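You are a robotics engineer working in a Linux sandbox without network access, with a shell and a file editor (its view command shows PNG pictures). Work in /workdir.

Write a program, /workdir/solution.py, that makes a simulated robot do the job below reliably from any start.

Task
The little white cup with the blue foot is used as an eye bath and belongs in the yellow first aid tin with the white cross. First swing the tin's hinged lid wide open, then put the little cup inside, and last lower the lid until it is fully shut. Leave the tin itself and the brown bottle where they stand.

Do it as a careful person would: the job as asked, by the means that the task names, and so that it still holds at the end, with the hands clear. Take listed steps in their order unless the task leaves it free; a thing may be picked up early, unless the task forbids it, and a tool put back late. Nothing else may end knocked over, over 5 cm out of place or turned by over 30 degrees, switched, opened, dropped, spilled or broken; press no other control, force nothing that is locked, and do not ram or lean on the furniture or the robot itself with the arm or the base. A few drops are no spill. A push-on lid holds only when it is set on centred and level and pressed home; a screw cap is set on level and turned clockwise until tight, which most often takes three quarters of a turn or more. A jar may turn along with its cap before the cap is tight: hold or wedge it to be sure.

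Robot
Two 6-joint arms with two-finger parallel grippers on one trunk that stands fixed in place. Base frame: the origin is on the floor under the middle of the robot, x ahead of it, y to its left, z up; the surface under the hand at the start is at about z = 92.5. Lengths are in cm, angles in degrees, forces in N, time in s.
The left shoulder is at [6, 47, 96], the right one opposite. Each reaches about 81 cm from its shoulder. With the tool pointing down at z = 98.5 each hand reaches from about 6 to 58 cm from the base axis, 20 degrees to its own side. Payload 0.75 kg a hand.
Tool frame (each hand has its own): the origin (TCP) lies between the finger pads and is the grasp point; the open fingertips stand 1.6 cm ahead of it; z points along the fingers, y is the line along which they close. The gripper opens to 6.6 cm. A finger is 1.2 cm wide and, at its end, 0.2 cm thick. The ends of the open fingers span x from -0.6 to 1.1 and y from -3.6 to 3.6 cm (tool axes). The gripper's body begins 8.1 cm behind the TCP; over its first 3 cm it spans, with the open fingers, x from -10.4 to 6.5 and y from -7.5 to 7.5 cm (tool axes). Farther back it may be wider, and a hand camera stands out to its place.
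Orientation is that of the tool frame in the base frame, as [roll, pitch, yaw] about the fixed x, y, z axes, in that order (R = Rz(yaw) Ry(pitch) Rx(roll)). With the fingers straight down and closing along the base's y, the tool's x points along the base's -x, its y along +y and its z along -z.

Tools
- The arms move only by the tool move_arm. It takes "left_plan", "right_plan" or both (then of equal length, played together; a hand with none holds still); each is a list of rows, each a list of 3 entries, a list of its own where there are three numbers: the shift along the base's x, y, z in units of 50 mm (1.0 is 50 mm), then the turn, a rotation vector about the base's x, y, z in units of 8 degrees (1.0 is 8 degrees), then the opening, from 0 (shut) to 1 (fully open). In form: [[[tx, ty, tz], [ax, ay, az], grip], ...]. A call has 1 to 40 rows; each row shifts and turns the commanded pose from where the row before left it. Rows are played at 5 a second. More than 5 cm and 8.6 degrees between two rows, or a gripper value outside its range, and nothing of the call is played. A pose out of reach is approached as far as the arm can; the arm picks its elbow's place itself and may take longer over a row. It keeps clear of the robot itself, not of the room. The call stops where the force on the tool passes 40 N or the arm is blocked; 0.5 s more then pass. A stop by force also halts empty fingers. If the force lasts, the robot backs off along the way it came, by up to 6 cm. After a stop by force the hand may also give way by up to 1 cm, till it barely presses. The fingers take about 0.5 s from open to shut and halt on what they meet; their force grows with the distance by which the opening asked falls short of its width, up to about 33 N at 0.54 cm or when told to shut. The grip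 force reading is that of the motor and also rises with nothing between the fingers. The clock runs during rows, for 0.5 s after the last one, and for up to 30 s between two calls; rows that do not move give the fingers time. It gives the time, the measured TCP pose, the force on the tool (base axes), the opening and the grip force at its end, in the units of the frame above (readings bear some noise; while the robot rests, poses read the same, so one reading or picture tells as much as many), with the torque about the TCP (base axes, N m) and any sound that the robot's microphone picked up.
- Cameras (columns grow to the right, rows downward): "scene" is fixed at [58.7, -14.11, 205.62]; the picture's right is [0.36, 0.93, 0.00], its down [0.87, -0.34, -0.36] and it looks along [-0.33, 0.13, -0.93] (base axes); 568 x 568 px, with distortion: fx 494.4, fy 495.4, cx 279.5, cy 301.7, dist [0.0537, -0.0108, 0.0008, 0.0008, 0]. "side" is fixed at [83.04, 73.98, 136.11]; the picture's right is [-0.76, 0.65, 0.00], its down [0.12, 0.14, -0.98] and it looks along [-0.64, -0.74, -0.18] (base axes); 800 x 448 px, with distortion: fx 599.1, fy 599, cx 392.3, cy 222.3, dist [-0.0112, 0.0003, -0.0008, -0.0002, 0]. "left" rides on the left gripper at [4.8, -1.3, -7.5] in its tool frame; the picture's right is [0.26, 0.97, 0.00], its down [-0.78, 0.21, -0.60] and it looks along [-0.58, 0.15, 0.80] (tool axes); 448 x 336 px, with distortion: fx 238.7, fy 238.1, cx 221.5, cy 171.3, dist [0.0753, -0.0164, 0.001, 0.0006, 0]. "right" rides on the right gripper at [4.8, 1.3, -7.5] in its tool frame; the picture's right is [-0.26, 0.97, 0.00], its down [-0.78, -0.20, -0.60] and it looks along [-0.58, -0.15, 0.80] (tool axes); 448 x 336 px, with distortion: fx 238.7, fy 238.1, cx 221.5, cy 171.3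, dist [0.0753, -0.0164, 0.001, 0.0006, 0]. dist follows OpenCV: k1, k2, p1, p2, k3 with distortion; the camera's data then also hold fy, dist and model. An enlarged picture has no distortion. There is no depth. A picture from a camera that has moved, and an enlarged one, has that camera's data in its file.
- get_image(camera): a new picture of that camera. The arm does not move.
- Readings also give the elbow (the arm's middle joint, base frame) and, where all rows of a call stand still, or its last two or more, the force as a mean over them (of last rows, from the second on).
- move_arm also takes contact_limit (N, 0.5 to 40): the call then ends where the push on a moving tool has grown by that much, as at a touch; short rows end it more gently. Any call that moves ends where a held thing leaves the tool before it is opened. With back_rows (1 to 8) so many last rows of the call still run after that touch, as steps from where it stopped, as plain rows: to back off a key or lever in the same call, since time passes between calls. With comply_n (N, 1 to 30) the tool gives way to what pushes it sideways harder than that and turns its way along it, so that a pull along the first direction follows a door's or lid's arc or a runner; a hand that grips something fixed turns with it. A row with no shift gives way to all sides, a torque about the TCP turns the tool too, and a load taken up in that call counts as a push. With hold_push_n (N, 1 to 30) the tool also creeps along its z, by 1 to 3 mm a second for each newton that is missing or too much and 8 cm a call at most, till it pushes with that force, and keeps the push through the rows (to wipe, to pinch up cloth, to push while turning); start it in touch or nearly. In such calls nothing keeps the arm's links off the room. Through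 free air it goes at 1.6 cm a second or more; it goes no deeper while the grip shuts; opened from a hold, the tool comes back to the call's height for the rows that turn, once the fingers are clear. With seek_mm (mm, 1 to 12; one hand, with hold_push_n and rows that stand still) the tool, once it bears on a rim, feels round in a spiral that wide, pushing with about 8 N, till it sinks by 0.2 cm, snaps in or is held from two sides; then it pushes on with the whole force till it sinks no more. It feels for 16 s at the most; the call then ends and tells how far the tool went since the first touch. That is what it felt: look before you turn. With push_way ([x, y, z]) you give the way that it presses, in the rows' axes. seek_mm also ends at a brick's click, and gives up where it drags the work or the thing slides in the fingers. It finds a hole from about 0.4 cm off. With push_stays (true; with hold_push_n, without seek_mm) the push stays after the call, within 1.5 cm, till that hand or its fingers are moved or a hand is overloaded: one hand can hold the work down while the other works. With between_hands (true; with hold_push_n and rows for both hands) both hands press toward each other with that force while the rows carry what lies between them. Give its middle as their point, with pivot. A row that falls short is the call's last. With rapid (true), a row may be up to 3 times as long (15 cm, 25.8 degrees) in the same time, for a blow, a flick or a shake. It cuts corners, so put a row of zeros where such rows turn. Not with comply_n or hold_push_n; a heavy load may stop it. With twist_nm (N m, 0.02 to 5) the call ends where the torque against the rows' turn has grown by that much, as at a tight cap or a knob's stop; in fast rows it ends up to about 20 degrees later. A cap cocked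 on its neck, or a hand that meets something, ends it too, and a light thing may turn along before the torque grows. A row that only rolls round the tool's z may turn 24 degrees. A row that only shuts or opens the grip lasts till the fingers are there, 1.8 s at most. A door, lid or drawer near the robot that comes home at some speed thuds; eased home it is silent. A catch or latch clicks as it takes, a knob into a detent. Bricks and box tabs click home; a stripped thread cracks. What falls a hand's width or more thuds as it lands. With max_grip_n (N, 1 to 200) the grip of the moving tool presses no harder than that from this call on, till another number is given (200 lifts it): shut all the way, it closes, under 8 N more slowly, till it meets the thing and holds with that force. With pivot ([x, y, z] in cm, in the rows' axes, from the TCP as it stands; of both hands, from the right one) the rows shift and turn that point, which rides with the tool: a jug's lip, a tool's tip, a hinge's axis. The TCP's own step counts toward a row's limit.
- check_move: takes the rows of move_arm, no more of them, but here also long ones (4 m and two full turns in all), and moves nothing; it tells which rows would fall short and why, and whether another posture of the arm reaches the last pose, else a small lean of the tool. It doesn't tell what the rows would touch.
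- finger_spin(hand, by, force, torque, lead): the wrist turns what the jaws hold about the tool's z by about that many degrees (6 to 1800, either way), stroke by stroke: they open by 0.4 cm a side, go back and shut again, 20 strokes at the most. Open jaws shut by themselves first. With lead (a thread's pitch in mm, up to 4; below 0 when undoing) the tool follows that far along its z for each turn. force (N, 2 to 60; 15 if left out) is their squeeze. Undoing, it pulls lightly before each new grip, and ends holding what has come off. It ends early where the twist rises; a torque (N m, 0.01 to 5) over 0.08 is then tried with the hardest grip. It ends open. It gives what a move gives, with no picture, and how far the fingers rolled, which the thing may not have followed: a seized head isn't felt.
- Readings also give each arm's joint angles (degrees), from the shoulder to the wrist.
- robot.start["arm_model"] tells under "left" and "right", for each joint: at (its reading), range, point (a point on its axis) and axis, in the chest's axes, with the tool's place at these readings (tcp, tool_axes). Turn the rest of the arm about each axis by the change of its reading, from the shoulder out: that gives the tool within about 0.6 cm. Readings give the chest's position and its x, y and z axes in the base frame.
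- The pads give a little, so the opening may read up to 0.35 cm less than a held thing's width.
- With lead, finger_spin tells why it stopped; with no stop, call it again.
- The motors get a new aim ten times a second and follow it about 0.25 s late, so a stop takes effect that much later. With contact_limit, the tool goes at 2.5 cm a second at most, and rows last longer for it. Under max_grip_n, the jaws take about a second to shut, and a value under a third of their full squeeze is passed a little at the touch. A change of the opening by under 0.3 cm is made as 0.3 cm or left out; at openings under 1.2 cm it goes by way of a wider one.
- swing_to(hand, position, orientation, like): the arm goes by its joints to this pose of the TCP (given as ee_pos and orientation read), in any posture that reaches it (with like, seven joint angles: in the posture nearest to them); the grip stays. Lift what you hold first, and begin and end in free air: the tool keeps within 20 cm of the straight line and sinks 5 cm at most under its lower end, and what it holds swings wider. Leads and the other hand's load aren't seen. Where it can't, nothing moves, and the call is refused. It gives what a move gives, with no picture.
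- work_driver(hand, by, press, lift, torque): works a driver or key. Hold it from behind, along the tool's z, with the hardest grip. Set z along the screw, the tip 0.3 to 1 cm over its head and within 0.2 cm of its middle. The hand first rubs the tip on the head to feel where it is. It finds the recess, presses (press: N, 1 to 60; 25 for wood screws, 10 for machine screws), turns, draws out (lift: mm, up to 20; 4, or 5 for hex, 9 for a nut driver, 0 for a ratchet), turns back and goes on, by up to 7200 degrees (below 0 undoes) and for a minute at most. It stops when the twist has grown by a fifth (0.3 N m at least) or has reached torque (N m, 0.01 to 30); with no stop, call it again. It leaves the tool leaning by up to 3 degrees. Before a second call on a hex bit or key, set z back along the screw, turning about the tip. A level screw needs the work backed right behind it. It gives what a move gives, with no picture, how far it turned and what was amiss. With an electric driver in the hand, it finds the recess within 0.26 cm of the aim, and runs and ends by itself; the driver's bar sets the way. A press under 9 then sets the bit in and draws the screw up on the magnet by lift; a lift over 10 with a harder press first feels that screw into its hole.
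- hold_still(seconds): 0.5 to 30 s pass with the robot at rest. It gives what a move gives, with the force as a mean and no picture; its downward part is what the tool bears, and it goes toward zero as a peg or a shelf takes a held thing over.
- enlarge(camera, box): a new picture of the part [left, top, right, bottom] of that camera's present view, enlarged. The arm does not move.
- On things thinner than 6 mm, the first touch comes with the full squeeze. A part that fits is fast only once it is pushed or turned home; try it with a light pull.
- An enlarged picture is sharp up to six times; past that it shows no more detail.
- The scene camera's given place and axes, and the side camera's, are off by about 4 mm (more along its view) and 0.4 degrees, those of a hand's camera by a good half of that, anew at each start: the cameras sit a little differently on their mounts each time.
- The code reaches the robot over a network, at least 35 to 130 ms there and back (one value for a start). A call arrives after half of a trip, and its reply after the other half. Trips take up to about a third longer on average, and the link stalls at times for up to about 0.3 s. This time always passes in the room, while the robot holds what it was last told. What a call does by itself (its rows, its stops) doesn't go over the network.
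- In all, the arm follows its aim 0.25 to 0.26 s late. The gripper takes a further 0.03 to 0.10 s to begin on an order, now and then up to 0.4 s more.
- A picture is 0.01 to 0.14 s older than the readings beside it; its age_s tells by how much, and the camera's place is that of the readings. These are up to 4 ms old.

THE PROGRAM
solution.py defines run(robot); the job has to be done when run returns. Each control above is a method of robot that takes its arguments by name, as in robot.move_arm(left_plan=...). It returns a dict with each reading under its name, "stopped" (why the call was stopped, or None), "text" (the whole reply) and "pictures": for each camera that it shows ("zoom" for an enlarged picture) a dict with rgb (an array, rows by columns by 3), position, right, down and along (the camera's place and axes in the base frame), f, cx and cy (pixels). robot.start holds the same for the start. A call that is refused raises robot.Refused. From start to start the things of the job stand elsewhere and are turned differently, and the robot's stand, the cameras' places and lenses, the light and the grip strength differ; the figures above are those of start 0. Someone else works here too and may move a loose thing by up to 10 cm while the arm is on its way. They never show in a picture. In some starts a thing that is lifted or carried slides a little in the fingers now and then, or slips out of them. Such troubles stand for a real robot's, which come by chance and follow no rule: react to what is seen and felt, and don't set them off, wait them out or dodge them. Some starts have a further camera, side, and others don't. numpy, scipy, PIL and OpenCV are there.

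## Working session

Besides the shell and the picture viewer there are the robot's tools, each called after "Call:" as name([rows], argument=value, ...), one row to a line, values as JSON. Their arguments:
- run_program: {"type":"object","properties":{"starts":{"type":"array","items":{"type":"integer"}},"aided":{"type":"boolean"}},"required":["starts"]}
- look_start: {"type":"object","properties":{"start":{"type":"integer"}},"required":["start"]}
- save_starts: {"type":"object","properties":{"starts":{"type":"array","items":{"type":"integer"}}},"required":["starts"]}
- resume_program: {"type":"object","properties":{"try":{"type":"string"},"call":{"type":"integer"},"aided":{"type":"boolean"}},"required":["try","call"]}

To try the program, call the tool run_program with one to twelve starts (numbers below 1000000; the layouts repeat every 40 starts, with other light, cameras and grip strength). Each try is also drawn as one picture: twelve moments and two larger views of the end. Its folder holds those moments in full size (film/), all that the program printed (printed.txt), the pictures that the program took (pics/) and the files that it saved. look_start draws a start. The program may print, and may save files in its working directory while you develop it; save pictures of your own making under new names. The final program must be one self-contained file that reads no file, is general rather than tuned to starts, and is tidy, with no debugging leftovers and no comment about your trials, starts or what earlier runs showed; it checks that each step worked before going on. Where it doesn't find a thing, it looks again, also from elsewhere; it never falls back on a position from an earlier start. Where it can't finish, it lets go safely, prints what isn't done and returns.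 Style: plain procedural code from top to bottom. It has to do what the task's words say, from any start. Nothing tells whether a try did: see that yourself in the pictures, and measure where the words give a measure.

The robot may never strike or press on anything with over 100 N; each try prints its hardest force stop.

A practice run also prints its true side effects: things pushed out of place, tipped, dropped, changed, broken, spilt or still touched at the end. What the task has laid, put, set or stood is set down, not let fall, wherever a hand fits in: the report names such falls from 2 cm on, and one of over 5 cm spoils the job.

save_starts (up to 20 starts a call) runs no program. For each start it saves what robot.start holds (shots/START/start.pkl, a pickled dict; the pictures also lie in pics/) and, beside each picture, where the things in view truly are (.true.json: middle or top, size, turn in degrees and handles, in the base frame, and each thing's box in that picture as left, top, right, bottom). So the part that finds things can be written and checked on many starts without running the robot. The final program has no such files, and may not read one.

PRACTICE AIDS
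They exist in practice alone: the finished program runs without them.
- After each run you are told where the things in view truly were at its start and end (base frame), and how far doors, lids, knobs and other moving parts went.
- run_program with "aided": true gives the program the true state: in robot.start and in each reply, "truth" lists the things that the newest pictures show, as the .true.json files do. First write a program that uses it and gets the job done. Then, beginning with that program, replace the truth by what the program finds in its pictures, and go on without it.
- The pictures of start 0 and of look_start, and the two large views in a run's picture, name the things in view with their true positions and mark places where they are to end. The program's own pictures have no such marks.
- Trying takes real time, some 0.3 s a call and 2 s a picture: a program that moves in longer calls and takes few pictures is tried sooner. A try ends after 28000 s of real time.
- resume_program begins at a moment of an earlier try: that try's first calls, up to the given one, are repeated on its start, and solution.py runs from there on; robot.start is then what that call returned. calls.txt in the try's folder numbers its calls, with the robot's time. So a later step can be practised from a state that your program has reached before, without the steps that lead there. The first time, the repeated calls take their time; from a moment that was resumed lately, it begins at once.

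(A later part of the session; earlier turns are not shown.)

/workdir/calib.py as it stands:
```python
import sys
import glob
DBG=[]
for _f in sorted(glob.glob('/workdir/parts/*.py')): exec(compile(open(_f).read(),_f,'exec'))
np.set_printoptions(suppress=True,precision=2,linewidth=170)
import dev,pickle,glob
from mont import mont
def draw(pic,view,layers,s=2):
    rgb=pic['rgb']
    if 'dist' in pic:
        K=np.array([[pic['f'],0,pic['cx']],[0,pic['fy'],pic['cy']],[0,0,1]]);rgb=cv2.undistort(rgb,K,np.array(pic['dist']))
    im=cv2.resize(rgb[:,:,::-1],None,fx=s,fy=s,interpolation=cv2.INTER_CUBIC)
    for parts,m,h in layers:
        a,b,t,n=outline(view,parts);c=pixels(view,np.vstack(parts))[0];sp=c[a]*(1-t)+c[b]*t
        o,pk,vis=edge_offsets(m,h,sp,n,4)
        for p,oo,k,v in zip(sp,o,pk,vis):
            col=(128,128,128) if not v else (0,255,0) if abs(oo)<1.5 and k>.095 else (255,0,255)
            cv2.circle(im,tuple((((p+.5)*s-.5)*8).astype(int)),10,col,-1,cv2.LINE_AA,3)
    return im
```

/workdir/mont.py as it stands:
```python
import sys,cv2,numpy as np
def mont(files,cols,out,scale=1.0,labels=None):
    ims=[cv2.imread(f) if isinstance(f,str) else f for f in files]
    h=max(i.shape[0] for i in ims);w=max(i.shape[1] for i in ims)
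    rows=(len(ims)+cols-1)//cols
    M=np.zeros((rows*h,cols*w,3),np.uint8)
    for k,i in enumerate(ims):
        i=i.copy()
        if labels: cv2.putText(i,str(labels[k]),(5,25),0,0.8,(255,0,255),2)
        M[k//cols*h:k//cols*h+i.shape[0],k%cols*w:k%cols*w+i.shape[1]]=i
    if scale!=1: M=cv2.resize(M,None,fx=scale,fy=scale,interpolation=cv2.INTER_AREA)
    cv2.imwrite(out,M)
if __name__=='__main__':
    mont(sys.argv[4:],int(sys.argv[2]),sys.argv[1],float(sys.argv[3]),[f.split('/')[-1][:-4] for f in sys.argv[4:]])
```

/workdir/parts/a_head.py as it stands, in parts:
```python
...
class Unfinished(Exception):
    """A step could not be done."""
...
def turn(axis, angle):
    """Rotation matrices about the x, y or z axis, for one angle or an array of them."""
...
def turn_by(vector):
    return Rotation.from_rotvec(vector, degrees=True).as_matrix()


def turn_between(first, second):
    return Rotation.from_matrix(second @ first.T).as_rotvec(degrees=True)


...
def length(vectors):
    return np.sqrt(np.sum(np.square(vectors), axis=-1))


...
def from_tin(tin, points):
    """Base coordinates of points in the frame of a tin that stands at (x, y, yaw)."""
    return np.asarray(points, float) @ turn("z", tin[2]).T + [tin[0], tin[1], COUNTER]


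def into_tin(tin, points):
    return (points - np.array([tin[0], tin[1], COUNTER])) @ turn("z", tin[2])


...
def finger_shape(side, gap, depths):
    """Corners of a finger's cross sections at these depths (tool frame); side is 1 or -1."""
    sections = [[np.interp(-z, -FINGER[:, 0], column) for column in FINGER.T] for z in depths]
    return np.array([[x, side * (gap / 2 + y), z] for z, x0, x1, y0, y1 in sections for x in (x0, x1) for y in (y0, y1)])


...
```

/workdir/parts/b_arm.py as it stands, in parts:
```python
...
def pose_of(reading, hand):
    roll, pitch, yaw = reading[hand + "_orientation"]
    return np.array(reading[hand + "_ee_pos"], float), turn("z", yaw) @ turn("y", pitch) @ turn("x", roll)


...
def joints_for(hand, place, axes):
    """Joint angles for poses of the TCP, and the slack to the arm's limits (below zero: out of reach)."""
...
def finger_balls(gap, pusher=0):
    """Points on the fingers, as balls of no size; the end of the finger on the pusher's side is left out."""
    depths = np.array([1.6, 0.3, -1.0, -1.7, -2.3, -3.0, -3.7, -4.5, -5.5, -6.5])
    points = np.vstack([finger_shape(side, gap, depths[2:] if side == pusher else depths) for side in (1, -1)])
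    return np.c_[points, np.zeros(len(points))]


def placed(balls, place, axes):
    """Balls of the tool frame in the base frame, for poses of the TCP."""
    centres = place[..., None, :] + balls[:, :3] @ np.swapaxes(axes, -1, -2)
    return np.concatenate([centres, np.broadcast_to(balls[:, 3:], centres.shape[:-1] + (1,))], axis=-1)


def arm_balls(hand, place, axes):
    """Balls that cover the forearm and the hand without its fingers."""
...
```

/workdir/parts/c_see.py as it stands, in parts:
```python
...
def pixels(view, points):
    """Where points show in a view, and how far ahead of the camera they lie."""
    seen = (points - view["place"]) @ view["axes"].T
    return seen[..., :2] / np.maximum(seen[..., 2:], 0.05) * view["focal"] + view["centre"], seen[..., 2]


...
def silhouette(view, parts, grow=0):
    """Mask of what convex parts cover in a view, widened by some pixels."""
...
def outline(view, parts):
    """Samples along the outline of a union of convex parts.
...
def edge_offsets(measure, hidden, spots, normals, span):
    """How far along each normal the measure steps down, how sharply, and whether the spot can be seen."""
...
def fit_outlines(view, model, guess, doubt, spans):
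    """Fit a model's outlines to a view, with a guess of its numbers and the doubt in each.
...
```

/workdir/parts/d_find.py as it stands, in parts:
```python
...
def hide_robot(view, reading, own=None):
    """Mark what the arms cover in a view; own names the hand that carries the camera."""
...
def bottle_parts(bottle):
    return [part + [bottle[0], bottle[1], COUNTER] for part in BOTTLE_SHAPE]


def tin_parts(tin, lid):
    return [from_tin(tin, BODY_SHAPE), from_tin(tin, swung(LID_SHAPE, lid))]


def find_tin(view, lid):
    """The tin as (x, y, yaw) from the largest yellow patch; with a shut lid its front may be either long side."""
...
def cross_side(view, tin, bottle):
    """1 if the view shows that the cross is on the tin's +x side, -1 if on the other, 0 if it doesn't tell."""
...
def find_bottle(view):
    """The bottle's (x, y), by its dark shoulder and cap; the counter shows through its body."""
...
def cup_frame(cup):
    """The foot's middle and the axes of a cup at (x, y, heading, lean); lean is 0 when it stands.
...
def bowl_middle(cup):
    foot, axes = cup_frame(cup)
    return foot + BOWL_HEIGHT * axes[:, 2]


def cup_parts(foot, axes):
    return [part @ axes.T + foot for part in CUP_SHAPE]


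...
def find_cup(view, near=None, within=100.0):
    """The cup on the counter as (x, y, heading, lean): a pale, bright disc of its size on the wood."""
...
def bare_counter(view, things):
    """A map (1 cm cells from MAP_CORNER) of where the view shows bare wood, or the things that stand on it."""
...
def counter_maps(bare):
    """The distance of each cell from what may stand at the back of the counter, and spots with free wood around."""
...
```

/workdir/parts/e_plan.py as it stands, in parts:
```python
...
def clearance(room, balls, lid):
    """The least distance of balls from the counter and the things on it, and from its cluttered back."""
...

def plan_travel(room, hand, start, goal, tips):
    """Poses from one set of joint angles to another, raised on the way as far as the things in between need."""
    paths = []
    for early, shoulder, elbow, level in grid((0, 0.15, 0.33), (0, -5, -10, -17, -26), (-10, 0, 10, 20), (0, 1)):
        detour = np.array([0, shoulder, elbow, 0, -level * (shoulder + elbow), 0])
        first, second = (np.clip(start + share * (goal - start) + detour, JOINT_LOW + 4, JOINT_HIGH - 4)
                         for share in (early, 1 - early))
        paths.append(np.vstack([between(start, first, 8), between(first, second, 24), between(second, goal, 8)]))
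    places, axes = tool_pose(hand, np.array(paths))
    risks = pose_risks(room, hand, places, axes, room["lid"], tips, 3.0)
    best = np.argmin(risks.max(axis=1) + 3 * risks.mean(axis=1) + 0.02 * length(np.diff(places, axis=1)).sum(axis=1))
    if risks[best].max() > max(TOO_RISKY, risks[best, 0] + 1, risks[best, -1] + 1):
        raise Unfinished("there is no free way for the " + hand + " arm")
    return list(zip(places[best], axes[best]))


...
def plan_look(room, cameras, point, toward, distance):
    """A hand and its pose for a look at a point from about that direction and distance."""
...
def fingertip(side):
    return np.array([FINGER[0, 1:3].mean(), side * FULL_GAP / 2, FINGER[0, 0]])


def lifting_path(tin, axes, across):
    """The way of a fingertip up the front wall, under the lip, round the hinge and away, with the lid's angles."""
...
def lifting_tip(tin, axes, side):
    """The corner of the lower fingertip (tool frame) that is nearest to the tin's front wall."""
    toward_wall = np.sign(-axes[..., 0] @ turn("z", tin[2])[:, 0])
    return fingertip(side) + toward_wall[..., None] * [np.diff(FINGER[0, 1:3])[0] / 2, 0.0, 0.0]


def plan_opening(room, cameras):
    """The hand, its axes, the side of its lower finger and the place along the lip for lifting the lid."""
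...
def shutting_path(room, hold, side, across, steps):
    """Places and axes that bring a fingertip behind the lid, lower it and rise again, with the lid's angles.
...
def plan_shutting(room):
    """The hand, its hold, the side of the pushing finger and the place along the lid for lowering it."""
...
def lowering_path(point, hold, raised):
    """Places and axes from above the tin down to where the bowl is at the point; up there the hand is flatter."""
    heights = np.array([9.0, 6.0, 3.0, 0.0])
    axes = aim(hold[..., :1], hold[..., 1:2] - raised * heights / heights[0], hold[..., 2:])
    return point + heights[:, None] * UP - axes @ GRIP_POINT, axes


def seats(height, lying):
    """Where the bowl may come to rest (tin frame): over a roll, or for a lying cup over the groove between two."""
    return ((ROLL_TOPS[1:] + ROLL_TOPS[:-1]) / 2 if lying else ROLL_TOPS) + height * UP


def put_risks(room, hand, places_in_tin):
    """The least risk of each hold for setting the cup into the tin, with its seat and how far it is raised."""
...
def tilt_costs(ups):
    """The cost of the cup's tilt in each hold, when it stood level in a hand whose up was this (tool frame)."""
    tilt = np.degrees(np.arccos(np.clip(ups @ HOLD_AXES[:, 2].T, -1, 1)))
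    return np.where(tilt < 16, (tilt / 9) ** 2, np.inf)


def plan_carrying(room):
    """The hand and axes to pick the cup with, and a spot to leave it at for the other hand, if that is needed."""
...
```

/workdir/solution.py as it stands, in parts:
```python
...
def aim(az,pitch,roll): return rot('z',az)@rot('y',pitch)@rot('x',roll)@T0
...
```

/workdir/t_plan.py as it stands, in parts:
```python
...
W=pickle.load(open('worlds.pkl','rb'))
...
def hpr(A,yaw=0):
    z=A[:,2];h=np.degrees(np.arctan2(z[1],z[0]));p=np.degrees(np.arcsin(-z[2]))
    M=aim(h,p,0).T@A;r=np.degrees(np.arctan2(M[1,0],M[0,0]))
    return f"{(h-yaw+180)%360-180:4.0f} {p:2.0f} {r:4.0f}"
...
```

```bash
cd /workdir; cat > g.py <<'EOF'
from t_plan import *
for s in map(int,sys.argv[1:]) if sys.argv[1:] else range(40):
    room=dict(W[s],lid=WIDE_OPEN,**counter_maps(W[s]['bare']));room['cup']=None
    o=f"{s:2d} {room['tin'].round(0)}"
    for hand in HANDS:
        r,ways=put_risks(room,hand,seats(4.3,0));k=r.argmin()
        if not np.isfinite(r[k]): o+=' | none';continue
        P,A=lowering_path(from_tin(room['tin'],ways[k][0]),HOLDS[k],ways[k][1])
        sl=joints_for(hand,P,A)[1];B=arm_balls(hand,P,A);a=clearance(room,B,WIDE_OPEN)[0];t=clearance(room,placed(finger_balls(LOOSE_GAP),P,A),WIDE_OPEN)[0]
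        which=np.argmin([clearance(room,B[:,i:i+1],WIDE_OPEN)[0].min() for i in range(B.shape[1])])
        o+=f" | {hand[0]} c={r[k]:4.1f} {hpr(A[-1],room['tin'][2]+180)} seat{ways[k][0][:2]} up{ways[k][1]:.0f} slack {sl[0]:.1f}/{sl[-1]:.1f} arm {a.min():.1f}#{which} tip {t.min():.1f}"
    print(o)
EOF
python3 g.py
```

```text
 0 [34. 10. 17.] | l c= 1.1   33 76 -165 seat[0. 0.] up15 slack 2.7/6.4 arm 2.4#22 tip 1.0 | r c=15.8  -77 40  165 seat[ 0. -7.] up15 slack 1.7/2.9 arm 2.0#3 tip 0.0
 1 [  56.   13. -124.] | l c= 4.1  -46 54  -15 seat[0. 0.] up15 slack 1.3/1.9 arm 1.5#22 tip 0.5 | none
 2 [ 40.  14. -42.] | l c= 3.0 -138 90   15 seat[0.6 0. ] up15 slack 2.4/4.3 arm 1.0#22 tip 0.7 | r c=14.8  -68 47   -0 seat[ 0. -7.] up0 slack 0.6/5.0 arm 1.4#5 tip 0.1
 3 [  38.   18. -151.] | l c= 0.3    1 69  180 seat[0. 0.] up0 slack 4.3/8.6 arm 3.3#22 tip 1.2 | r c=16.5   31 40   -0 seat[0. 7.] up15 slack 3.7/3.0 arm 1.6#8 tip 0.0
 4 [ 42.   6. -59.] | l c=44.2 -131 76   15 seat[0.6 0. ] up15 slack 0.3/1.1 arm -0.4#11 tip 0.7 | r c= 5.8  -31 47  -15 seat[0. 0.] up15 slack 2.4/2.4 arm 1.2#22 tip 0.3
 5 [43.  6. -7.] | l c=13.1   67 47   -0 seat[0. 7.] up0 slack 0.3/4.7 arm 1.5#0 tip 0.1 | r c=12.5  -63 47   15 seat[ 0. -7.] up15 slack 1.0/2.3 arm 1.6#5 tip 0.1
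 6 [56. 22. 33.] | l c= 9.7  127 90  -15 seat[0.6 7. ] up15 slack 1.1/1.4 arm 0.4#22 tip 0.5 | none
 7 [ 41.   1. -84.] | l c=18.9  -86 40  165 seat[ 0. -7.] up0 slack 0.8/4.9 arm 1.4#6 tip -0.1 | r c= 1.4   24 54   15 seat[ 0. -7.] up15 slack 2.1/3.8 arm 2.3#6 tip 0.8
 8 [53.  3. -5.] | l c=20.1   85 40 -165 seat[0. 7.] up15 slack 0.2/1.5 arm 1.5#11 tip -0.1 | r c=20.1  -85 40  -15 seat[ 0. -7.] up15 slack 1.5/2.1 arm 1.1#5 tip -0.1
 9 [ 52.   7. -71.] | l c=19.7  -89 40  165 seat[ 0.6 -7. ] up15 slack 0.5/2.0 arm 1.1#6 tip -0.0 | r c=13.9  -69 40   -0 seat[ 0. -7.] up0 slack 1.0/5.1 arm 1.7#7 tip 0.1
10 [ 40.   6. -50.] | l c=35.3 -150 83    0 seat[0.6 0. ] up15 slack 0.4/0.9 arm 0.1#11 tip 0.9 | r c= 6.9  -30 47  -15 seat[0. 0.] up15 slack 0.9/1.2 arm 1.3#22 tip 0.3
11 [ 43.  13. 112.] | l c= 0.4   -2 69  180 seat[0. 0.] up0 slack 3.4/5.4 arm 3.3#22 tip 1.0 | r c=19.6   88 40 -165 seat[0. 7.] up15 slack 1.9/2.2 arm 1.2#11 tip -0.1
12 [  51.    0. -100.] | l c=14.1  -70 40    0 seat[ 0. -7.] up15 slack 1.1/2.3 arm 1.7#7 tip 0.1 | r c= 4.1  -20 47  -15 seat[0. 0.] up15 slack 3.5/2.8 arm 1.4#11 tip 0.4
13 [40.  4. 35.] | l c= 3.1   35 61 -165 seat[0. 0.] up15 slack 1.9/3.6 arm 2.8#5 tip 0.4 | r c=76.6 -105 40  165 seat[ 0.6 -7. ] up15 slack 1.4/2.6 arm -0.9#6 tip -0.5
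14 [59. 13. 27.] | l c=12.6   63 47  -15 seat[0. 7.] up15 slack 1.8/3.2 arm 1.5#0 tip 0.1 | none
15 [53. 26. 89.] | l c= 0.7   21 69 -165 seat[0. 0.] up15 slack 5.0/6.3 arm 3.3#22 tip 1.1 | none
16 [ 34.  17. -22.] | l c= 1.2   42 83 -165 seat[0. 0.] up0 slack 1.6/6.4 arm 1.8#22 tip 1.0 | r c=15.0  -68 40    0 seat[ 0. -7.] up0 slack 1.9/6.1 arm 1.7#7 tip 0.1
17 [ 43.  -3. -18.] | l c=19.1   88 40 -165 seat[0. 7.] up15 slack 1.7/3.0 arm 1.2#11 tip -0.1 | r c= 9.6  -62 61  -15 seat[0. 0.] up15 slack 1.1/2.2 arm 0.6#19 tip 0.3
18 [ 57.   7. -64.] | l c=82.2 -106 40  165 seat[ 0.6 -7. ] up15 slack 0.4/1.2 arm -1.0#6 tip -0.6 | r c=13.0  -66 47    0 seat[ 0. -7.] up15 slack 2.4/1.4 arm 1.7#5 tip 0.1
19 [  47.   13. -179.] | l c= 0.6   -1 69  180 seat[0. 0.] up15 slack 4.1/5.0 arm 3.3#22 tip 1.1 | r c=13.8   69 40   -0 seat[0. 7.] up15 slack 3.9/3.4 arm 1.7#10 tip 0.1
20 [ 41.  15. -94.] | l c= 2.9  -46 54  -15 seat[0. 0.] up0 slack 1.3/6.0 arm 1.5#22 tip 0.5 | r c=13.7   14 40  165 seat[ 0.6 -7. ] up15 slack 0.8/0.7 arm 2.0#3 tip 0.2
21 [  42.   -1. -143.] | l c= 4.4  -47 54  -15 seat[0. 0.] up15 slack 1.3/1.8 arm 1.5#22 tip 0.5 | r c= 1.0   23 54   15 seat[0. 0.] up0 slack 2.2/7.0 arm 2.3#6 tip 0.9
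22 [ 44.  -8. -54.] | l c=112.7  154 40  180 seat[ 0. -7.] up15 slack 3.4/2.9 arm -2.4#25 tip -1.1 | r c= 1.4  -36 69  165 seat[0. 0.] up15 slack 2.9/4.0 arm 3.5#22 tip 0.7
23 [60. 22. 13.] | l c=15.6   77 47 -165 seat[0. 7.] up15 slack 0.8/2.8 arm 1.8#11 tip 0.1 | none
24 [  53.   24. -173.] | l c= 0.6  -17 69  165 seat[0. 0.] up0 slack 2.5/5.8 arm 3.1#22 tip 0.9 | none
25 [40.  2. 64.] | l c= 1.4   26 69 -165 seat[0. 0.] up15 slack 1.9/2.4 arm 3.3#22 tip 0.9 | r c=72.7 -154 69 -165 seat[0.6 7. ] up15 slack 0.7/0.7 arm -1.8#24 tip 0.2
26 [  47.   13. -112.] | l c= 2.8  -38 54  -15 seat[0. 0.] up15 slack 1.3/3.6 arm 1.9#22 tip 0.5 | r c=20.4   -8 40 -165 seat[ 0.6 -7. ] up15 slack 1.3/1.2 arm 2.2#2 tip -0.1
27 [  39.    7. -156.] | l c= 0.8  -24 69  165 seat[0. 0.] up15 slack 3.8/5.4 arm 2.8#22 tip 1.1 | r c= 2.0   26 54   15 seat[0. 0.] up15 slack 3.3/2.5 arm 2.3#6 tip 0.8
28 [ 36.   9. 176.] | l c= 0.5  -16 76  165 seat[0. 0.] up0 slack 2.5/7.8 arm 2.0#22 tip 1.6 | r c= 4.1   44 54   15 seat[0. 0.] up15 slack 2.2/1.7 arm 1.6#22 tip 0.5
29 [ 60.   8. 135.] | l c= 4.5   25 47   15 seat[0. 0.] up15 slack 2.5/1.8 arm 1.4#6 tip 0.5 | r c=19.6   75 40 -165 seat[0. 7.] up15 slack 1.5/0.8 arm 1.9#2 tip 0.0
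30 [48. -0. 58.] | l c= 7.0   32 47   15 seat[0. 0.] up15 slack 1.3/1.6 arm 1.2#22 tip 0.3 | r c=99.3 -168 47   15 seat[0.6 7. ] up0 slack 0.9/5.4 arm -3.1#25 tip 0.2
31 [  53.   13. -100.] | l c=10.5  -60 54  165 seat[0. 0.] up15 slack 1.3/2.5 arm 1.4#18 tip 0.2 | none
32 [ 50.   4. 116.] | l c= 1.6  -26 54  -15 seat[0. 7.] up15 slack 3.0/3.4 arm 2.3#11 tip 0.8 | r c=14.7   74 54 -165 seat[0. 7.] up15 slack 1.8/2.2 arm 1.5#11 tip 0.1
33 [ 54.   2. -32.] | l c=109.2  132 40 -165 seat[0. 7.] up15 slack 1.1/1.4 arm -1.9#10 tip -1.1 | r c=14.8  -78 47  165 seat[ 0. -7.] up0 slack 0.8/5.1 arm 1.7#6 tip 0.1
34 [ 50.   6. -92.] | l c=14.6  -78 47  165 seat[ 0. -7.] up0 slack 1.4/5.8 arm 1.7#6 tip 0.1 | r c=12.9   -8 47 -165 seat[ 0. -7.] up15 slack 3.0/2.6 arm 2.3#3 tip 0.1
35 [50.  4. 21.] | l c=12.7   69 40   -0 seat[0. 7.] up0 slack 4.1/8.5 arm 1.7#10 tip 0.1 | r c=108.4  179 40  180 seat[ 0.6 -7. ] up0 slack 1.2/5.3 arm -2.6#25 tip -0.7
36 [ 38.  -8. 158.] | l c= 2.9  -28 54  -15 seat[0. 0.] up15 slack 2.4/1.6 arm 2.3#11 tip 0.7 | r c= 0.7   22 69 -165 seat[0. 0.] up15 slack 5.1/6.7 arm 2.9#22 tip 1.1
37 [52. 10. 89.] | l c= 1.5   21 54   15 seat[0. 0.] up15 slack 4.9/4.9 arm 1.9#22 tip 0.9 | r c=102.7  121 40  180 seat[0.6 7. ] up15 slack 0.8/0.4 arm -1.9#4 tip -1.1
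38 [ 49.   2. 144.] | l c= 1.5  -24 54  -15 seat[0. 0.] up15 slack 4.0/3.3 arm 2.3#11 tip 0.8 | r c=11.4   66 47   -0 seat[0. 7.] up0 slack 4.3/7.6 arm 1.6#22 tip 0.1
39 [43. -0. 46.] | l c= 6.9   34 47   15 seat[0.6 0. ] up15 slack 2.0/2.8 arm 1.4#6 tip 0.3 | r c=73.2 -176 69   -0 seat[0. 0.] up15 slack 1.5/0.8 arm -1.9#22 tip 0.7
```

```bash
cd /workdir; cat cal_f.py; sed -n 1,12p runs/006_start19/printed.txt | cut -c1-600; cat runs/006_start19/calls.txt | head -20 | cut -c1-200; python3 -c "
import pickle;d=pickle.load(open('shots/0/start.pkl','rb'));print(d.keys());print({k:v for k,v in d['pictures']['left'].items() if k!='rgb'})"; cat shots/0/pics/000_scene.true.json | head -c 1500
```

```text
from calib import *
import lib0
# nominal finger shape from the start pictures of both hand cameras
V=[]
for s in range(60):
    d=pickle.load(open(f'shots/{s}/start.pkl','rb'))
    for h in HANDS:
        v=make_view(d['pictures'][h]);p,R=lib0.pose(d,h)
        v['place']=(v['place']-p)@R;v['axes']=v['axes']@R;V.append((d['pictures'][h],v,d[h+'_gripper_width'],h))
for h in HANDS:
    print(h,np.mean([v['place'] for _,v,_,k in V if k==h],0),np.std([v['place'] for _,v,_,k in V if k==h],0),np.std([v['axes'] for _,v,_,k in V if k==h],0).max())
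print('f',np.percentile([v['focal'][0] for _,v,_,k in V],[0,50,100]),set(v['light'].shape for _,v,_,_ in V))
def mk(v,g):
    hid=np.maximum(v['hidden'],silhouette(v,[finger_shape(s,g,(-1.8,-4.5,-7)) for s in(1,-1)],6));dark=-v['light']
    return lambda n:[([finger_shape(s,g,(1.6,-2.3))+n for s in(1,-1)],dark,hid)]
N=[];L=[]
for i,(pic,v,g,h) in enumerate(V):
    m=mk(v,g);n,q,c,C=fit_outlines(v,m,[0,0,0],[.3]*3,(16,12,8,5,3,3));N.append([*n,q,c])
    if i<6:L.append(draw(pic,v,m(n),1.5))
N=np.array(N)
for k in(0,1):print(N[k::2].mean(0).round(2),N[k::2].std(0).round(2))
mont(L,3,'v/a.png')
np.set_printoptions(suppress=True,precision=2,linewidth=160)
F0=FINGER.copy()
def setf(n):
    FINGER[:]=F0;FINGER[0,1:4]+=n[0:3];FINGER[0,4]+=n[2]+n[7];FINGER[1,1:5]+=n[3:7]
sh=np.zeros(8);off=np.zeros((len(V),3))
for it in range(6):
    S=[]
    for i,(pic,v,g,h) in enumerate(V[:60]):
        m0=mk(v,6.6)
        def m(n): setf(n);return m0(off[i])
        S.append(fit_outlines(v,m,sh,[.2]*8,(12,8,5,3))[0])
    sh=np.mean(S,0);setf(sh);N=[]
    for i,(pic,v,g,h) in enumerate(V[:60]):
        n,q,c,C=fit_outlines(v,mk(v,6.6),[0,0,0],[.3]*3,(12,8,5,3,3));N.append([*n,q,c])
    N=np.array(N);off[:60]=N[:,:3]-N[:,:3].mean(0)
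print(FINGER[:2]);print(N.mean(0),N.std(0),np.abs(off).max(0))
t 25.8 cmd [ 54.54  23.25 119.64] err [-0.04 -0.07  0.02] [0. 0. 0.] q [-14.3   2.4  88.8 -65.   37.7 -19.9] F [-17.0, 3.1, -8.4] w 6.59 [] []
t 28.9 cmd [ 43.  16. 122.] err [1.4 3.5 1.1] [-23.5  -8.   10.9] q [-29.6  28.6  14.8 -15.8 115.3 -50.2] F [-3.4, 3.3, -1.3] w 6.59 [] []
t 30.8 cmd [ 46.  13. 114.] err [ 1.9   3.24 -0.63] [-23.7  -6.7   7. ] q [-33.4  15.6  59.6  -7.9  77.6 -42.7] F [21.7, -13.9, 13.1] w 6.59 [] []
t 33.4 cmd [ 40.  30. 125.] err [2.31 3.13 0.07] [-24.2  -6.4   7.1] q [-12.1   0.   56.4 -17.7 100.1 -28.2] F [0.3, -1.6, -10.5] w 6.59 [] []
{'name': 'first aid tin lid', 'centre': [55.4, 12.4, 112.0], 'handles': [[56.0, 12.4, 117.8]], 'moves': 'turns', 'axis': [0.04, 1.0, 0.0], 'pivot': [53.3, 12.5, 106.6], 'now': 99.2, 'shut_open': [0.0, 100.0]}
{'name': 'egg cup', 'centre': [51.7, -8.9, 95.1], 'size': [4.8, 4.8, 5.2], 'yaw': 92.0, 'tilt': 0, 'foot_top_z': [92.5, 97.7]}
{'name': 'first aid tin', 'centre': [47.8, 12.7, 99.5], 'size': [24.0, 11.0, 14.0], 'yaw': -92.0, 'tilt': 0, 'foot_top_z': [92.5, 106.5]}
{'name': 'bandage roll', 'centre': [48.1, 19.7, 96.4], 'corners': [[50.2, 19.6, 94.3], [48.2, 21.9, 95.0], [45.9, 19.8, 98.5], [48.0, 17.6, 98.5]], 'top_z': 99.9}
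{'name': 'bandage roll', 'centre': [47.8, 12.7, 96.4], 'corners': [[50.0, 12.7, 94.3], [47.9, 14.9, 95.0], [45.6, 12.8, 98.5], [47.7, 10.6, 98.5]], 'top_z': 99.9}
{'name': 'medicine bottle', 'centre': [57.0, -22.7, 101.0], 'size': [6.0, 6.0, 17.0], 'yaw': -90.0, 'tilt': 0, 'foot_top_z': [92.5, 109.5]}
{'name': 'bandage roll', 'centre': [47.5, 5.7, 96.4], 'corners': [[49.7, 5.7, 94.3], [47.6, 7.9, 95.0], [45.3, 5.8, 98.5], [47.4, 3.6, 98.5]], 'top_z': 99.9}
1 4.0 s move_arm
2 4.0 s get_image
3 4.1 s enlarge
4 5.8 s move_arm
5 5.9 s get_image
6 5.9 s enlarge
7 8.1 s move_arm
8 8.1 s get_image
9 8.2 s enlarge
10 10.7 s move_arm
11 10.8 s get_image
12 10.8 s enlarge
13 12.8 s move_arm
14 12.8 s get_image
15 12.9 s enlarge
16 15.6 s move_arm
17 15.7 s get_image
18 15.7 s enlarge
19 17.9 s move_arm
20 17.9 s get_image
dict_keys(['stopped', 'text', 'time', 'left_ee_pos', 'left_orientation', 'left_force', 'left_wrist_torque', 'left_gripper_width', 'left_grip_force', 'left_joint angles', 'left_elbow', 'right_ee_pos', 'right_orientation', 'right_force', 'right_wrist_torque', 'right_gripper_width', 'right_grip_force', 'right_joint angles', 'right_elbow', 'chest position', 'chest axes', 'pictures', 'arm_model'])
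{'position': array([ 25.41,  45.71, 123.31]), 'right': array([-0.2585,  0.966 ,  0.0023]), 'down': array([0.779 , 0.2072, 0.5919]), 'along': array([ 0.5713,  0.1548, -0.806 ]), 'f': 238.7, 'cx': 221.5, 'cy': 171.3, 'fy': 238.1, 'dist': array([ 0.0753, -0.0164,  0.001 ,  0.0006,  0.    ]), 'model': 'radial', 'age_s': 0.042}
{"time_s": 0.0, "things": [{"name": "first aid tin lid", "centre": [34.3, 10.1, 107.8], "handles": [[39.9, 11.9, 107.5]], "moves": "turns", "axis": [0.29, -0.96, 0.0], "pivot": [28.9, 8.5, 106.6], "now": -0.0, "shut_open": [0.0, 100.0], "box": [285, 272, 412, 386]}, {"name": "egg cup", "centre": [51.6, -8.5, 95.1], "size": [4.8, 4.8, 5.2], "yaw": 112.0, "tilt": 0, "foot_top_z": [92.5, 97.7], "box": [284, 436, 306, 459]}, {"name": "first aid tin", "centre": [34.2, 10.1, 99.5], "size": [24.0, 11.0, 14.0], "yaw": 107.0, "tilt": 0, "foot_top_z": [92.5, 106.5], "box": [287, 323, 399, 396]}, {"name": "toaster lever", "centre": [71.0, -38.9, 104.7], "handles": [[71.0, -48.8, 108.0]], "moves": "slides", "axis": [0.0, 0.0, -1.0], "now": -0.0, "shut_open": [0.0, 7.2], "box": [158, 576, 224, 605]}, {"name": "medicine bottle", "centre": [59.8, -20.0, 101.0], "size": [6.0, 6.0, 17.0], "yaw": -90.0, "tilt": 0, "foot_top_z": [92.5, 109.5], "box": [240, 493, 273, 529]}, {"name": "glass carafe", "centre": [70.0, -60.0, 106.0], "size": [9.6, 9.2, 27.0], "yaw": -90.0, "tilt": 0, "foot_top_z": [92.5, 119.5]}]}
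```

```bash
cd /workdir; cat > parts/f_move.py <<'EOF'
# ---------------------------------------------------------------- moving

def command(rig, hand, poses, rest=0):
    """Lead the tool through poses, counted from where it is read, so that each call also takes up the arm's sag."""
    place, axes = pose_of(rig["reading"], hand)
    grip, rows = rig["gaps"][hand] / FULL_GAP, []
    for next_place, next_axes in poses:
        shift, spin = next_place - place, turn_between(axes, next_axes)
        count = int(max(length(shift) / 3.5, length(spin) / 7.5)) + 1
        rows += [[(shift / count / 5).tolist(), (spin / count / 8).tolist(), grip]] * count
        place, axes = next_place, next_axes
    rows += [[[0.0] * 3, [0.0] * 3, grip]] * rest
    for first in range(0, len(rows), 40):
        rig["reading"] = rig["robot"].move_arm(**{hand + "_plan": rows[first:first + 40]})
        if rig["reading"]["stopped"]:
            raise Unfinished(f"the {hand} arm was stopped ({rig['reading']['stopped']})")


def off_by(rig, hand, place, axes):
    """How far the tool is read from a pose, with five degrees counted as a centimetre."""
    now_place, now_axes = pose_of(rig["reading"], hand)
    return np.hypot(length(place - now_place), length(turn_between(now_axes, axes)) / 5)


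def settle(rig, hand, place, axes, tolerance, tries=5):
    """Go to a pose and correct until the reading is within the tolerance."""
    for _ in range(tries):
        command(rig, hand, [(place, axes)])
        if off_by(rig, hand, place, axes) < tolerance:
            break


def creep(rig, hand, poses, step, tolerance):
    """Go through poses in short steps, catching up at each of them."""
    place, axes = pose_of(rig["reading"], hand)
    for next_place, next_axes in poses:
        shift, spin = next_place - place, turn_between(axes, next_axes)
        count = int(max(length(shift), length(spin) / 5) / step) + 1
        for share in np.arange(1, count + 1) / count:
            settle(rig, hand, place + share * shift, turn_by(share * spin) @ axes, tolerance)
        place, axes = next_place, next_axes


def set_gap(rig, hand, gap):
    rig["gaps"][hand] = gap
    command(rig, hand, [], rest=4)
    return rig["reading"][hand + "_gripper_width"]


def travel(rig, room, hand, place, axes):
    """Go to a pose in free air on a way that keeps clear of everything."""
    tips = finger_balls(rig["gaps"][hand])
    if rig["gaps"][hand] == 0:
        tips = np.vstack([finger_balls(2 * CUP_RADIUS), np.r_[GRIP_POINT + rig["held"], 3.2]])
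    for _ in range(3):
        start, goal = (joints_for(hand, *pose)[0] for pose in (pose_of(rig["reading"], hand), (place, axes)))
        poses = plan_travel(room, hand, start, goal, tips)
        way = np.cumsum([0] + [length(b[0] - a[0]) / 2 + length(turn_between(a[1], b[1])) / 5 for a, b in zip(poses, poses[1:])])
        command(rig, hand, [poses[k] for k in np.flatnonzero(np.diff(way // 1)) + 1] + [(place, axes)], rest=1)
        if off_by(rig, hand, place, axes) < 4:
            return settle(rig, hand, place, axes, 0.6, 3)
    raise Unfinished(f"the {hand} arm doesn't get where it should")


def park(rig, room, hand):
    """Take a hand back to where it began, out of the cameras' way."""
    place, axes = pose_of(rig["robot"].start, hand)
    if off_by(rig, hand, place, axes) > 3:
        travel(rig, room, hand, place, axes)


EOF
cat > parts/g_look.py <<'EOF'
# ---------------------------------------------------------------- looking

def camera_mount(start, hand):
    """A hand camera's place and line of sight in the tool frame."""
    place, axes = pose_of(start, hand)
    picture = start["pictures"][hand]
    return (picture["position"] - place) @ axes, picture["along"] @ axes


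def mount_error(start, hand):
    """How far off (tool frame) a hand camera sees its own open fingertips."""
    place, axes = pose_of(start, hand)
    view = make_view(start["pictures"][hand])
    view.update(place=(view["place"] - place) @ axes, axes=view["axes"] @ axes)
    hidden = np.maximum(view["hidden"], silhouette(view, [finger_shape(side, FULL_GAP, (-1.8, -4.5, -7.0)) for side in (1, -1)], 6))
    offset, share, _, _ = fit_outlines(
        view, lambda n: [([finger_shape(side, FULL_GAP, (1.6, -2.3)) + n for side in (1, -1)], -view["light"], hidden)],
        np.zeros(3), [0.3] * 3, (16, 12, 8, 5, 3, 3))
    return offset if share > 0.5 else np.zeros(3)


def look(rig, camera):
    view = make_view(rig["robot"].get_image(camera=camera)["pictures"][camera])
    if camera in HANDS:
        view["place"] -= pose_of(rig["reading"], camera)[1] @ rig["mount errors"][camera]
    hide_robot(view, rig["reading"], camera)
    return view


def look_closer(rig, camera, view, parts):
    """An enlarged view of these parts from a fixed camera, or the view itself if they are out of it."""
    spots = pixels(view, np.vstack(parts))[0]
    size = np.array(view["light"].shape[::-1])
    low, high = np.clip([spots.min(axis=0) - 25, spots.max(axis=0) + 25], 0, size).astype(int).tolist()
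    if min(high[0] - low[0], high[1] - low[1]) < 40:
        return view
    view = make_view(rig["robot"].enlarge(camera=camera, box=low + high)["pictures"]["zoom"])
    hide_robot(view, rig["reading"])
    return view


def look_from(rig, room, point, toward, distance):
    """Bring a hand camera to look at a point from about that direction."""
    hand, place, axes = plan_look(room, rig["cameras"], point, toward / length(toward), distance)
    park(rig, room, other(hand))
    travel(rig, room, hand, place, axes)
    return hand, look(rig, hand)


def other(hand):
    return HANDS[1 - HANDS.index(hand)]


def as_read(parts, error, place):
    """Where parts seem to be for a hand whose reading is off by the error: a turn about the TCP, and a shift."""
    return [(part + error[3:6] - place) @ turn_by(error[:3]) + place for part in parts]


def corrected(hand, places, axes, point, error):
    """The readings that bring a point of the tool where a planned path has it, for a hand that is off by the error.

    The hand's turn is put right too, as far as the arm's reach allows.
    """
    for share in (1.0, 0.7, 0.4, 0.0):
        read_axes = turn_by(-share * error[:3]) @ axes
        read_places = places + error[3:6] + (axes - turn_by(error[:3]) @ read_axes) @ point
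        if joints_for(hand, read_places, read_axes)[1].min() > 1.0:
            break
    return list(zip(read_places, np.broadcast_to(read_axes, places.shape + (3,))))


def sight_tin(rig, room, hand, error=None, lid_doubt=0.01):
    """Fit the tin in a hand camera's view: the hand's error against it and the lid's angle.

    Without an earlier error to go by, the fit is begun from several turns of the hand.
    """
    view, tin = look(rig, hand), room["tin"]
    place = pose_of(rig["reading"], hand)[0]
    camera = into_tin(tin, view["place"])
    plain = -view["yellow"]

    def model(numbers):
        layers = [(as_read(tin_parts(tin, numbers[6]), numbers, place), view["yellow"], view["hidden"])]
        if camera[0] > BODY[1, 0] + 2:
            layers.append((as_read([from_tin(tin, bar) for bar in CROSS_SHAPE], numbers, place), plain, view["hidden"]))
        return layers

    if error is None:
        guesses = [np.r_[spin, np.zeros(3)] for spin in np.vstack([np.zeros(3), 6 * np.eye(3), -6 * np.eye(3)])]
        doubt, spans = [4, 4, 4, 1.5, 1.5, 1.0], (40, 28, 18, 12, 8, 5, 3, 3)
    else:
        guesses, doubt, spans = [error], [1, 1, 1, 0.4, 0.4, 0.4], (20, 12, 8, 5, 3, 3)
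    lids = [room["lid"]] if lid_doubt < 5 else [room["lid"], max(room["lid"] - 1.5 * lid_doubt, 0.0)]
    fits = [fit_outlines(view, model, np.r_[guess, lid], doubt + [min(lid_doubt, 5)], spans) for guess in guesses for lid in lids]
    numbers, share, count, _ = max(fits, key=lambda fit: fit[2])
    SHOW(view, model, numbers, share, count, _, "tin")
    if share < 0.4 or count < 25:
        raise Unfinished("the hand camera doesn't show the tin where it was seen")
    return numbers[:6], numbers[6]


def sight_cup(rig, room, hand, error=None):
    """Fit the cup in a hand camera's view and give the hand's error against it, or None if it isn't there."""
    view, cup = look(rig, hand), room["cup"]
    place = pose_of(rig["reading"], hand)[0]
    if error is None:
        seen = find_cup(view, cup, 5.0)
        if seen is None or seen[3] != cup[3]:
            return None
        error = np.r_[np.zeros(3), seen[:2] - cup[:2], 0.0]
        doubt, spans = [4, 4, 4, 1.5, 1.5, 1.5], (16, 12, 8, 5, 3, 3)
    else:
        doubt, spans = [2, 2, 2, 0.6, 0.6, 0.6], (24, 16, 10, 6, 3, 3)

    def model(numbers):
        return [(as_read(cup_parts(*cup_frame(cup)), numbers, place), view["pale"], view["hidden"])]

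    error, share, count, _ = fit_outlines(view, model, error, doubt, spans)
    SHOW(view, model, error, share, count, _, "cup")
    return error if share > 0.5 and count > 20 else None


EOF
cat > parts/h_job.py <<'EOF'
# ---------------------------------------------------------------- the job

def survey(rig, room):
    """Look the counter over with the scene camera."""
    view = look(rig, "scene")
    tin = find_tin(view, room["lid"])
    room["tin"] = tin
    room["bottle"], room["cup"] = find_bottle(view), find_cup(view)
    things = tin_parts(tin, 0) + (bottle_parts(room["bottle"]) if room["bottle"] is not None else []) + cup_parts(*cup_frame(room["cup"]))
    room.update(counter_maps(bare_counter(view, things)))
    side = cross_side(look_closer(rig, "scene", view, tin_parts(tin, 0)), tin, room["bottle"])
    print("scene side", side)
    if not side:
        toward = turn("z", tin[2])[:, 0]
        toward = toward * np.sign(toward @ (SHOULDER["left"] - from_tin(tin, [0, 0, 0])))
        hand, view = look_from(rig, room, from_tin(tin, [0, 0, 9]), toward + 0.9 * UP, 32)
        seen = find_tin(view, 0)
        side = cross_side(view, seen, room["bottle"]) * np.sign(np.cos(np.radians(seen[2] - tin[2])))
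        print("hand side", side, seen, tin)
    room["tin"] = tin + [0, 0, 90 - 90 * side]


def open_lid(rig, room):
    hand, axes, side, across = plan_opening(room, rig["cameras"])
    tip = lifting_tip(room["tin"], axes, side)
    path, lids = lifting_path(room["tin"], axes, across)
    places = path - axes @ tip
    park(rig, room, other(hand))
    travel(rig, room, hand, places[0], axes)
    error, _ = sight_tin(rig, room, hand)
    creep(rig, hand, corrected(hand, places, axes, tip, error)[1:2], 2.5, 0.6)
    error, _ = sight_tin(rig, room, hand, error)
    creep(rig, hand, corrected(hand, places, axes, tip, error)[2:3], 0.5, 0.25)
    error, _ = sight_tin(rig, room, hand, error)
    poses = corrected(hand, places, axes, tip, error)
    creep(rig, hand, poses[3:7], 0.5, 0.2)
    _, room["lid"] = sight_tin(rig, dict(room, lid=lids[6]), hand, error, 10)
    if room["lid"] < 6:
        raise Unfinished("missed")
    creep(rig, hand, poses[7:-1], 1.2, 0.5)
    creep(rig, hand, poses[-1:], 2.5, 1.0)
    room["lid"] = WIDE_OPEN
    _, room["lid"] = sight_tin(rig, room, hand, error, 5)
    return hand


def pick_cup(rig, room, hand, axes):
    bowl = bowl_middle(room["cup"])
    grasp = bowl - axes @ GRIP_POINT
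    places = np.array([grasp - 7 * axes[:, 2], grasp - 3.5 * axes[:, 2], grasp, grasp + 5 * UP])
    park(rig, room, other(hand))
    travel(rig, room, hand, places[0], axes)
    error = sight_cup(rig, room, hand)
    creep(rig, hand, corrected(hand, places, axes, GRIP_POINT, error)[1:2], 2.0, 0.4)
    error = sight_cup(rig, room, hand, error)
    poses = corrected(hand, places, axes, GRIP_POINT, error)
    creep(rig, hand, poses[2:3], 1.0, 0.25)
    sight_cup(rig, room, hand, error)
    print("width", set_gap(rig, hand, 0.0))
    rig["held"] = -1.7 * axes[2]
    room["cup"] = None
    creep(rig, hand, poses[3:], 2.5, 1.0)
    look(rig, hand)


def put_cup(rig, room, hand, axes):
    risks, ways = put_risks(room, hand, seats(BOWL_HEIGHT, 0))
    best = np.argmin(risks + tilt_costs(axes[2]))
    seat, raised = ways[best]
    places, axes = lowering_path(from_tin(room["tin"], seat), HOLDS[best], raised)
    travel(rig, room, hand, places[0], axes[0])
    error, _ = sight_tin(rig, room, hand, None, 3)
    creep(rig, hand, corrected(hand, places, axes, GRIP_POINT, error)[:2], 1.5, 0.4)
    error, _ = sight_tin(rig, room, hand, error, 3)
    poses = corrected(hand, places, axes, GRIP_POINT, error)
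    creep(rig, hand, poses[2:], 1.0, 0.3)
    look(rig, hand)
    set_gap(rig, hand, LOOSE_GAP)
    look(rig, hand)
    creep(rig, hand, poses[-2::-1], 1.0, 0.4)
    set_gap(rig, hand, FULL_GAP)
    look(rig, hand)


def shut_lid(rig, room):
    hand, hold, side, across = plan_shutting(room)
    places, axes, lids = shutting_path(room, hold, side, across, 12)
    park(rig, room, other(hand))
    travel(rig, room, hand, places[0], axes[0])
    error, _ = sight_tin(rig, room, hand, None, 3)
    poses = corrected(hand, places, axes, fingertip(side), error)
    creep(rig, hand, poses[:-1], 1.5, 0.5)
    for k in range(3):
        place, axes = pose_of(rig["reading"], hand)
        command(rig, hand, [(place - 0.4 * UP, axes)])
    creep(rig, hand, poses[-1:], 2.5, 1.0)
    room["lid"] = 0.0
    sight_tin(rig, room, hand, error, 3)
    park(rig, room, hand)


def run(robot):
    start = robot.start
    rig = {"robot": robot, "reading": start, "gaps": dict.fromkeys(HANDS, FULL_GAP),
           "cameras": {hand: camera_mount(start, hand) for hand in HANDS},
           "mount errors": {hand: mount_error(start, hand) for hand in HANDS}}
    room = {"tin": None, "lid": 0.0, "cup": None, "bottle": None}
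    survey(rig, room)
    open_lid(rig, room)
    hand, axes, spot = plan_carrying(room)
    pick_cup(rig, room, hand, axes)
    put_cup(rig, room, hand, axes)
    shut_lid(rig, room)
EOF
cat > dev_tail.py <<'EOF'


# ======================= development logging (not in the final program)
import functools, pickle, traceback
np.set_printoptions(suppress=True, precision=2, linewidth=200)
DBG = []
LOG = {"n": 0, "truth": {}, "moves": [], "fits": []}
_make_view = make_view
def make_view(picture):
    view = _make_view(picture); view["pic"] = picture
    return view
def SHOW(view, model, numbers, share, count, cov, name):
    pic = view["pic"]; rgb = pic["rgb"]
    if pic.get("dist") is not None:
        rgb = cv2.undistort(rgb, np.array([[pic["f"], 0, pic["cx"]], [0, pic["fy"], pic["cy"]], [0, 0, 1]]), np.array(pic["dist"]))
    im = np.ascontiguousarray(rgb[:, :, ::-1])
    for parts, m, h in model(numbers):
        a, b, t, n = outline(view, parts); c = pixels(view, np.vstack(parts))[0]; sp = c[a] * (1 - t) + c[b] * t
        o, pk, vis = edge_offsets(m, h, sp, n, 4)
        for p, oo, k, v in zip(sp, o, pk, vis):
            if np.abs(p).max() < 2000:
                col = (128, 128, 128) if not v else (0, 255, 0) if abs(oo) < 1.5 and k > .095 else (255, 0, 255)
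                cv2.circle(im, tuple((p * 8).astype(int).tolist()), 8, col, -1, cv2.LINE_AA, 3)
    LOG["n"] += 1
    cv2.imwrite(f"fit{LOG['n']:02d}_{name}.png", im)
    print(f"  FIT {LOG['n']} {name} {np.asarray(numbers)} share {share:.2f} n {count} sd {np.sqrt(np.diag(cov))}")
class _Robot:
    def __init__(self, robot): self.r = robot; self.start = robot.start; self.Refused = robot.Refused
    def __getattr__(self, name):
        def call(**kw):
            out = getattr(self.r, name)(**kw)
            for t in out.get("truth") or []:
                key = t["name"]
                if "lid" in key: val = (t["now"],)
                elif key in ("egg cup", "first aid tin", "medicine bottle"): val = (*t["centre"], t.get("tilt"), t["yaw"] if "tin" in key else 0)
                else: continue
                if LOG["truth"].get(key) != val: print("    TRUE", key, val); LOG["truth"][key] = val
            if name == "move_arm":
                LOG["moves"].append((kw, {k: v for k, v in out.items() if k not in ("pictures", "truth")}))
                extra = [l for l in out["text"].split("\n") if l and not l.startswith(("time", "left_", "right_", "chest"))]
                if extra or out["stopped"]: print("    NOTE", out["time"], out["stopped"], " / ".join(extra)[:300])
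            if name in ("get_image", "enlarge"):
                LOG["fits"].append({k: v for k, v in out.items() if k != "text"})
            LOG["time"] = out.get("time")
            return out
        return call
def _trace(name):
    f = globals()[name]
    def g(*a, **k):
        n0 = len(LOG["moves"])
        try: out = f(*a, **k)
        except Unfinished as e:
            print(f"{name} RAISED {e} t={LOG.get('time')}"); raise
        txt = f"cost {DBG[-1]:.1f} " if name.startswith("plan_") else ""
        if name.startswith("plan_"): txt += " ".join(_hpr(o) if np.shape(o) == (3, 3) else str(o)[:60] for o in out)
        if name == "creep": txt = f"off {off_by(a[0], a[1], *a[2][-1]):.2f} at {a[2][-1][0]}"
        if name == "travel": txt = f"off {off_by(a[0], a[2], a[3], a[4]):.2f} at {a[3]}"
        print(f"{name} t={LOG.get('time')} calls {len(LOG['moves']) - n0} {txt}")
        return out
    globals()[name] = g
def _hpr(A):
    z = A[:, 2]; h = np.degrees(np.arctan2(z[1], z[0])); p = np.degrees(np.arcsin(-z[2]))
    M = aim(h, p, 0).T @ A
    return f"hpr({h:.0f},{p:.0f},{np.degrees(np.arctan2(M[1, 0], M[0, 0])):.0f})"
for _n in list(globals()):
    if _n in "creep travel survey open_lid pick_cup put_cup shut_lid set_down".split() or _n.startswith("plan_") and _n != "plan_travel": _trace(_n)
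_run = run
def run(robot):
    try: _run(_Robot(robot))
    except Exception: print(traceback.format_exc()[-900:])
    pickle.dump({k: LOG[k] for k in ("moves", "fits")}, open("log.pkl", "wb"))
EOF
cat > build.sh <<'EOF'
#!/bin/bash
# build.sh dev  -> solution.py with logging;  build.sh -> clean solution.py
cd /workdir
if [ "$1" = dev ]; then cat parts/*.py dev_tail.py > solution.py
else cat parts/*.py | grep -v -e '^ *DBG\.' -e '^ *SHOW(' > solution.py; fi
python3 -c "import ast;ast.parse(open('solution.py').read())" && wc -l solution.py
EOF
chmod +x build.sh; ./build.sh dev
```

```text
1185 solution.py
```

Call:
run_program(starts=[24], aided=true)

```text
start 24: the program ran to its end; ended at 8 s after 5 calls; force stops 0; side effects: none; picture: runs/008_start24/film.png
truly, at the start (base frame, cm): first aid tin lid middle [52.6, 24.0, 107.8], turned to -0.0 degrees (shut 0.0, open 100.0); egg cup middle [46.9, 1.9, 95.1], turned -109.0 degrees; first aid tin middle [52.7, 24.0, 99.5], turned -83.0 degrees
truly, at the end (base frame, cm): first aid tin lid middle [52.6, 24.0, 107.8], turned to -0.0 degrees (shut 0.0, open 100.0); egg cup middle [46.9, 1.9, 95.1], turned -109.0 degrees; first aid tin middle [52.7, 24.0, 99.5], turned -83.0 degrees; medicine bottle middle [62.0, -7.6, 101.0], turned -90.0 degrees
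truly, parts that move: first aid tin lid turns from 0 (shut) to 100 (open) degrees: -0 at the start, -0 to -0 on the way, -0 at the end
    TRUE first aid tin lid (-0.0,)
    TRUE egg cup (46.9, 1.9, 95.1, 0, 0)
    TRUE first aid tin (52.7, 24.0, 99.5, 0, -83.0)
scene side 0
plan_look t=None calls 0 cost 0.0 left [ 35.06  20.63 116.99] hpr(-45,45,-90)
    TRUE medicine bottle (62.0, -7.6, 101.0, 0, 0)
    NOTE 7.3 None left joints allow a turn about the tool's z of: [260.0, -90.0]
    NOTE 8.0 None left joints allow a turn about the tool's z of: [260.0, -90.0]
travel t=8.0 calls 2 off 0.17 at [ 35.06  20.63 116.99]
Traceback (most recent call last):
  File "solution.py", line 1183, in run
    try: _run(_Robot(robot))
         ~~~~^^^^^^^^^^^^^^^
  File "solution.py", line 1109, in run
    survey(rig, room)
    ~~~~~~^^^^^^^^^^^
  File "solution.py", line 1165, in g
    try: out = f(*a, **k)
               ~^^^^^^^^^
  File "solution.py", line 1019, in survey
    side = cross_side(view, seen, room["bottle"]) * np.sign(np.cos(np.radians(seen[2] - tin[2])))
           ~~~~~~~~~~^^^^^^^^^^^^^^^^^^^^^^^^^^^^
  File "solution.py", line 462, in cross_side
    camera = into_tin(tin, view["place"])
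  File "solution.py", line 112, in into_tin
    return (points - np.array([tin[0], tin[1], COUNTER])) @ turn("z", tin[2])
                               ~~~^^^
TypeError: 'NoneType' object is not subscriptable
```

```bash
cd /workdir; ls runs/008_start24 runs/008_start24/pics; python3 mont.py v/a.png 3 1 runs/008_start24/pics/00[1-9]*.png
```

```text
runs/008_start24:
calls.txt
film
film.png
log.pkl
pics
printed.txt
solution.py

runs/008_start24/pics:
000_left.json
000_left.png
000_right.json
000_right.png
000_scene.json
000_scene.png
000_side.json
000_side.png
001_scene.json
001_scene.png
002_zoom.json
002_zoom.png
006_left.json
006_left.png
```

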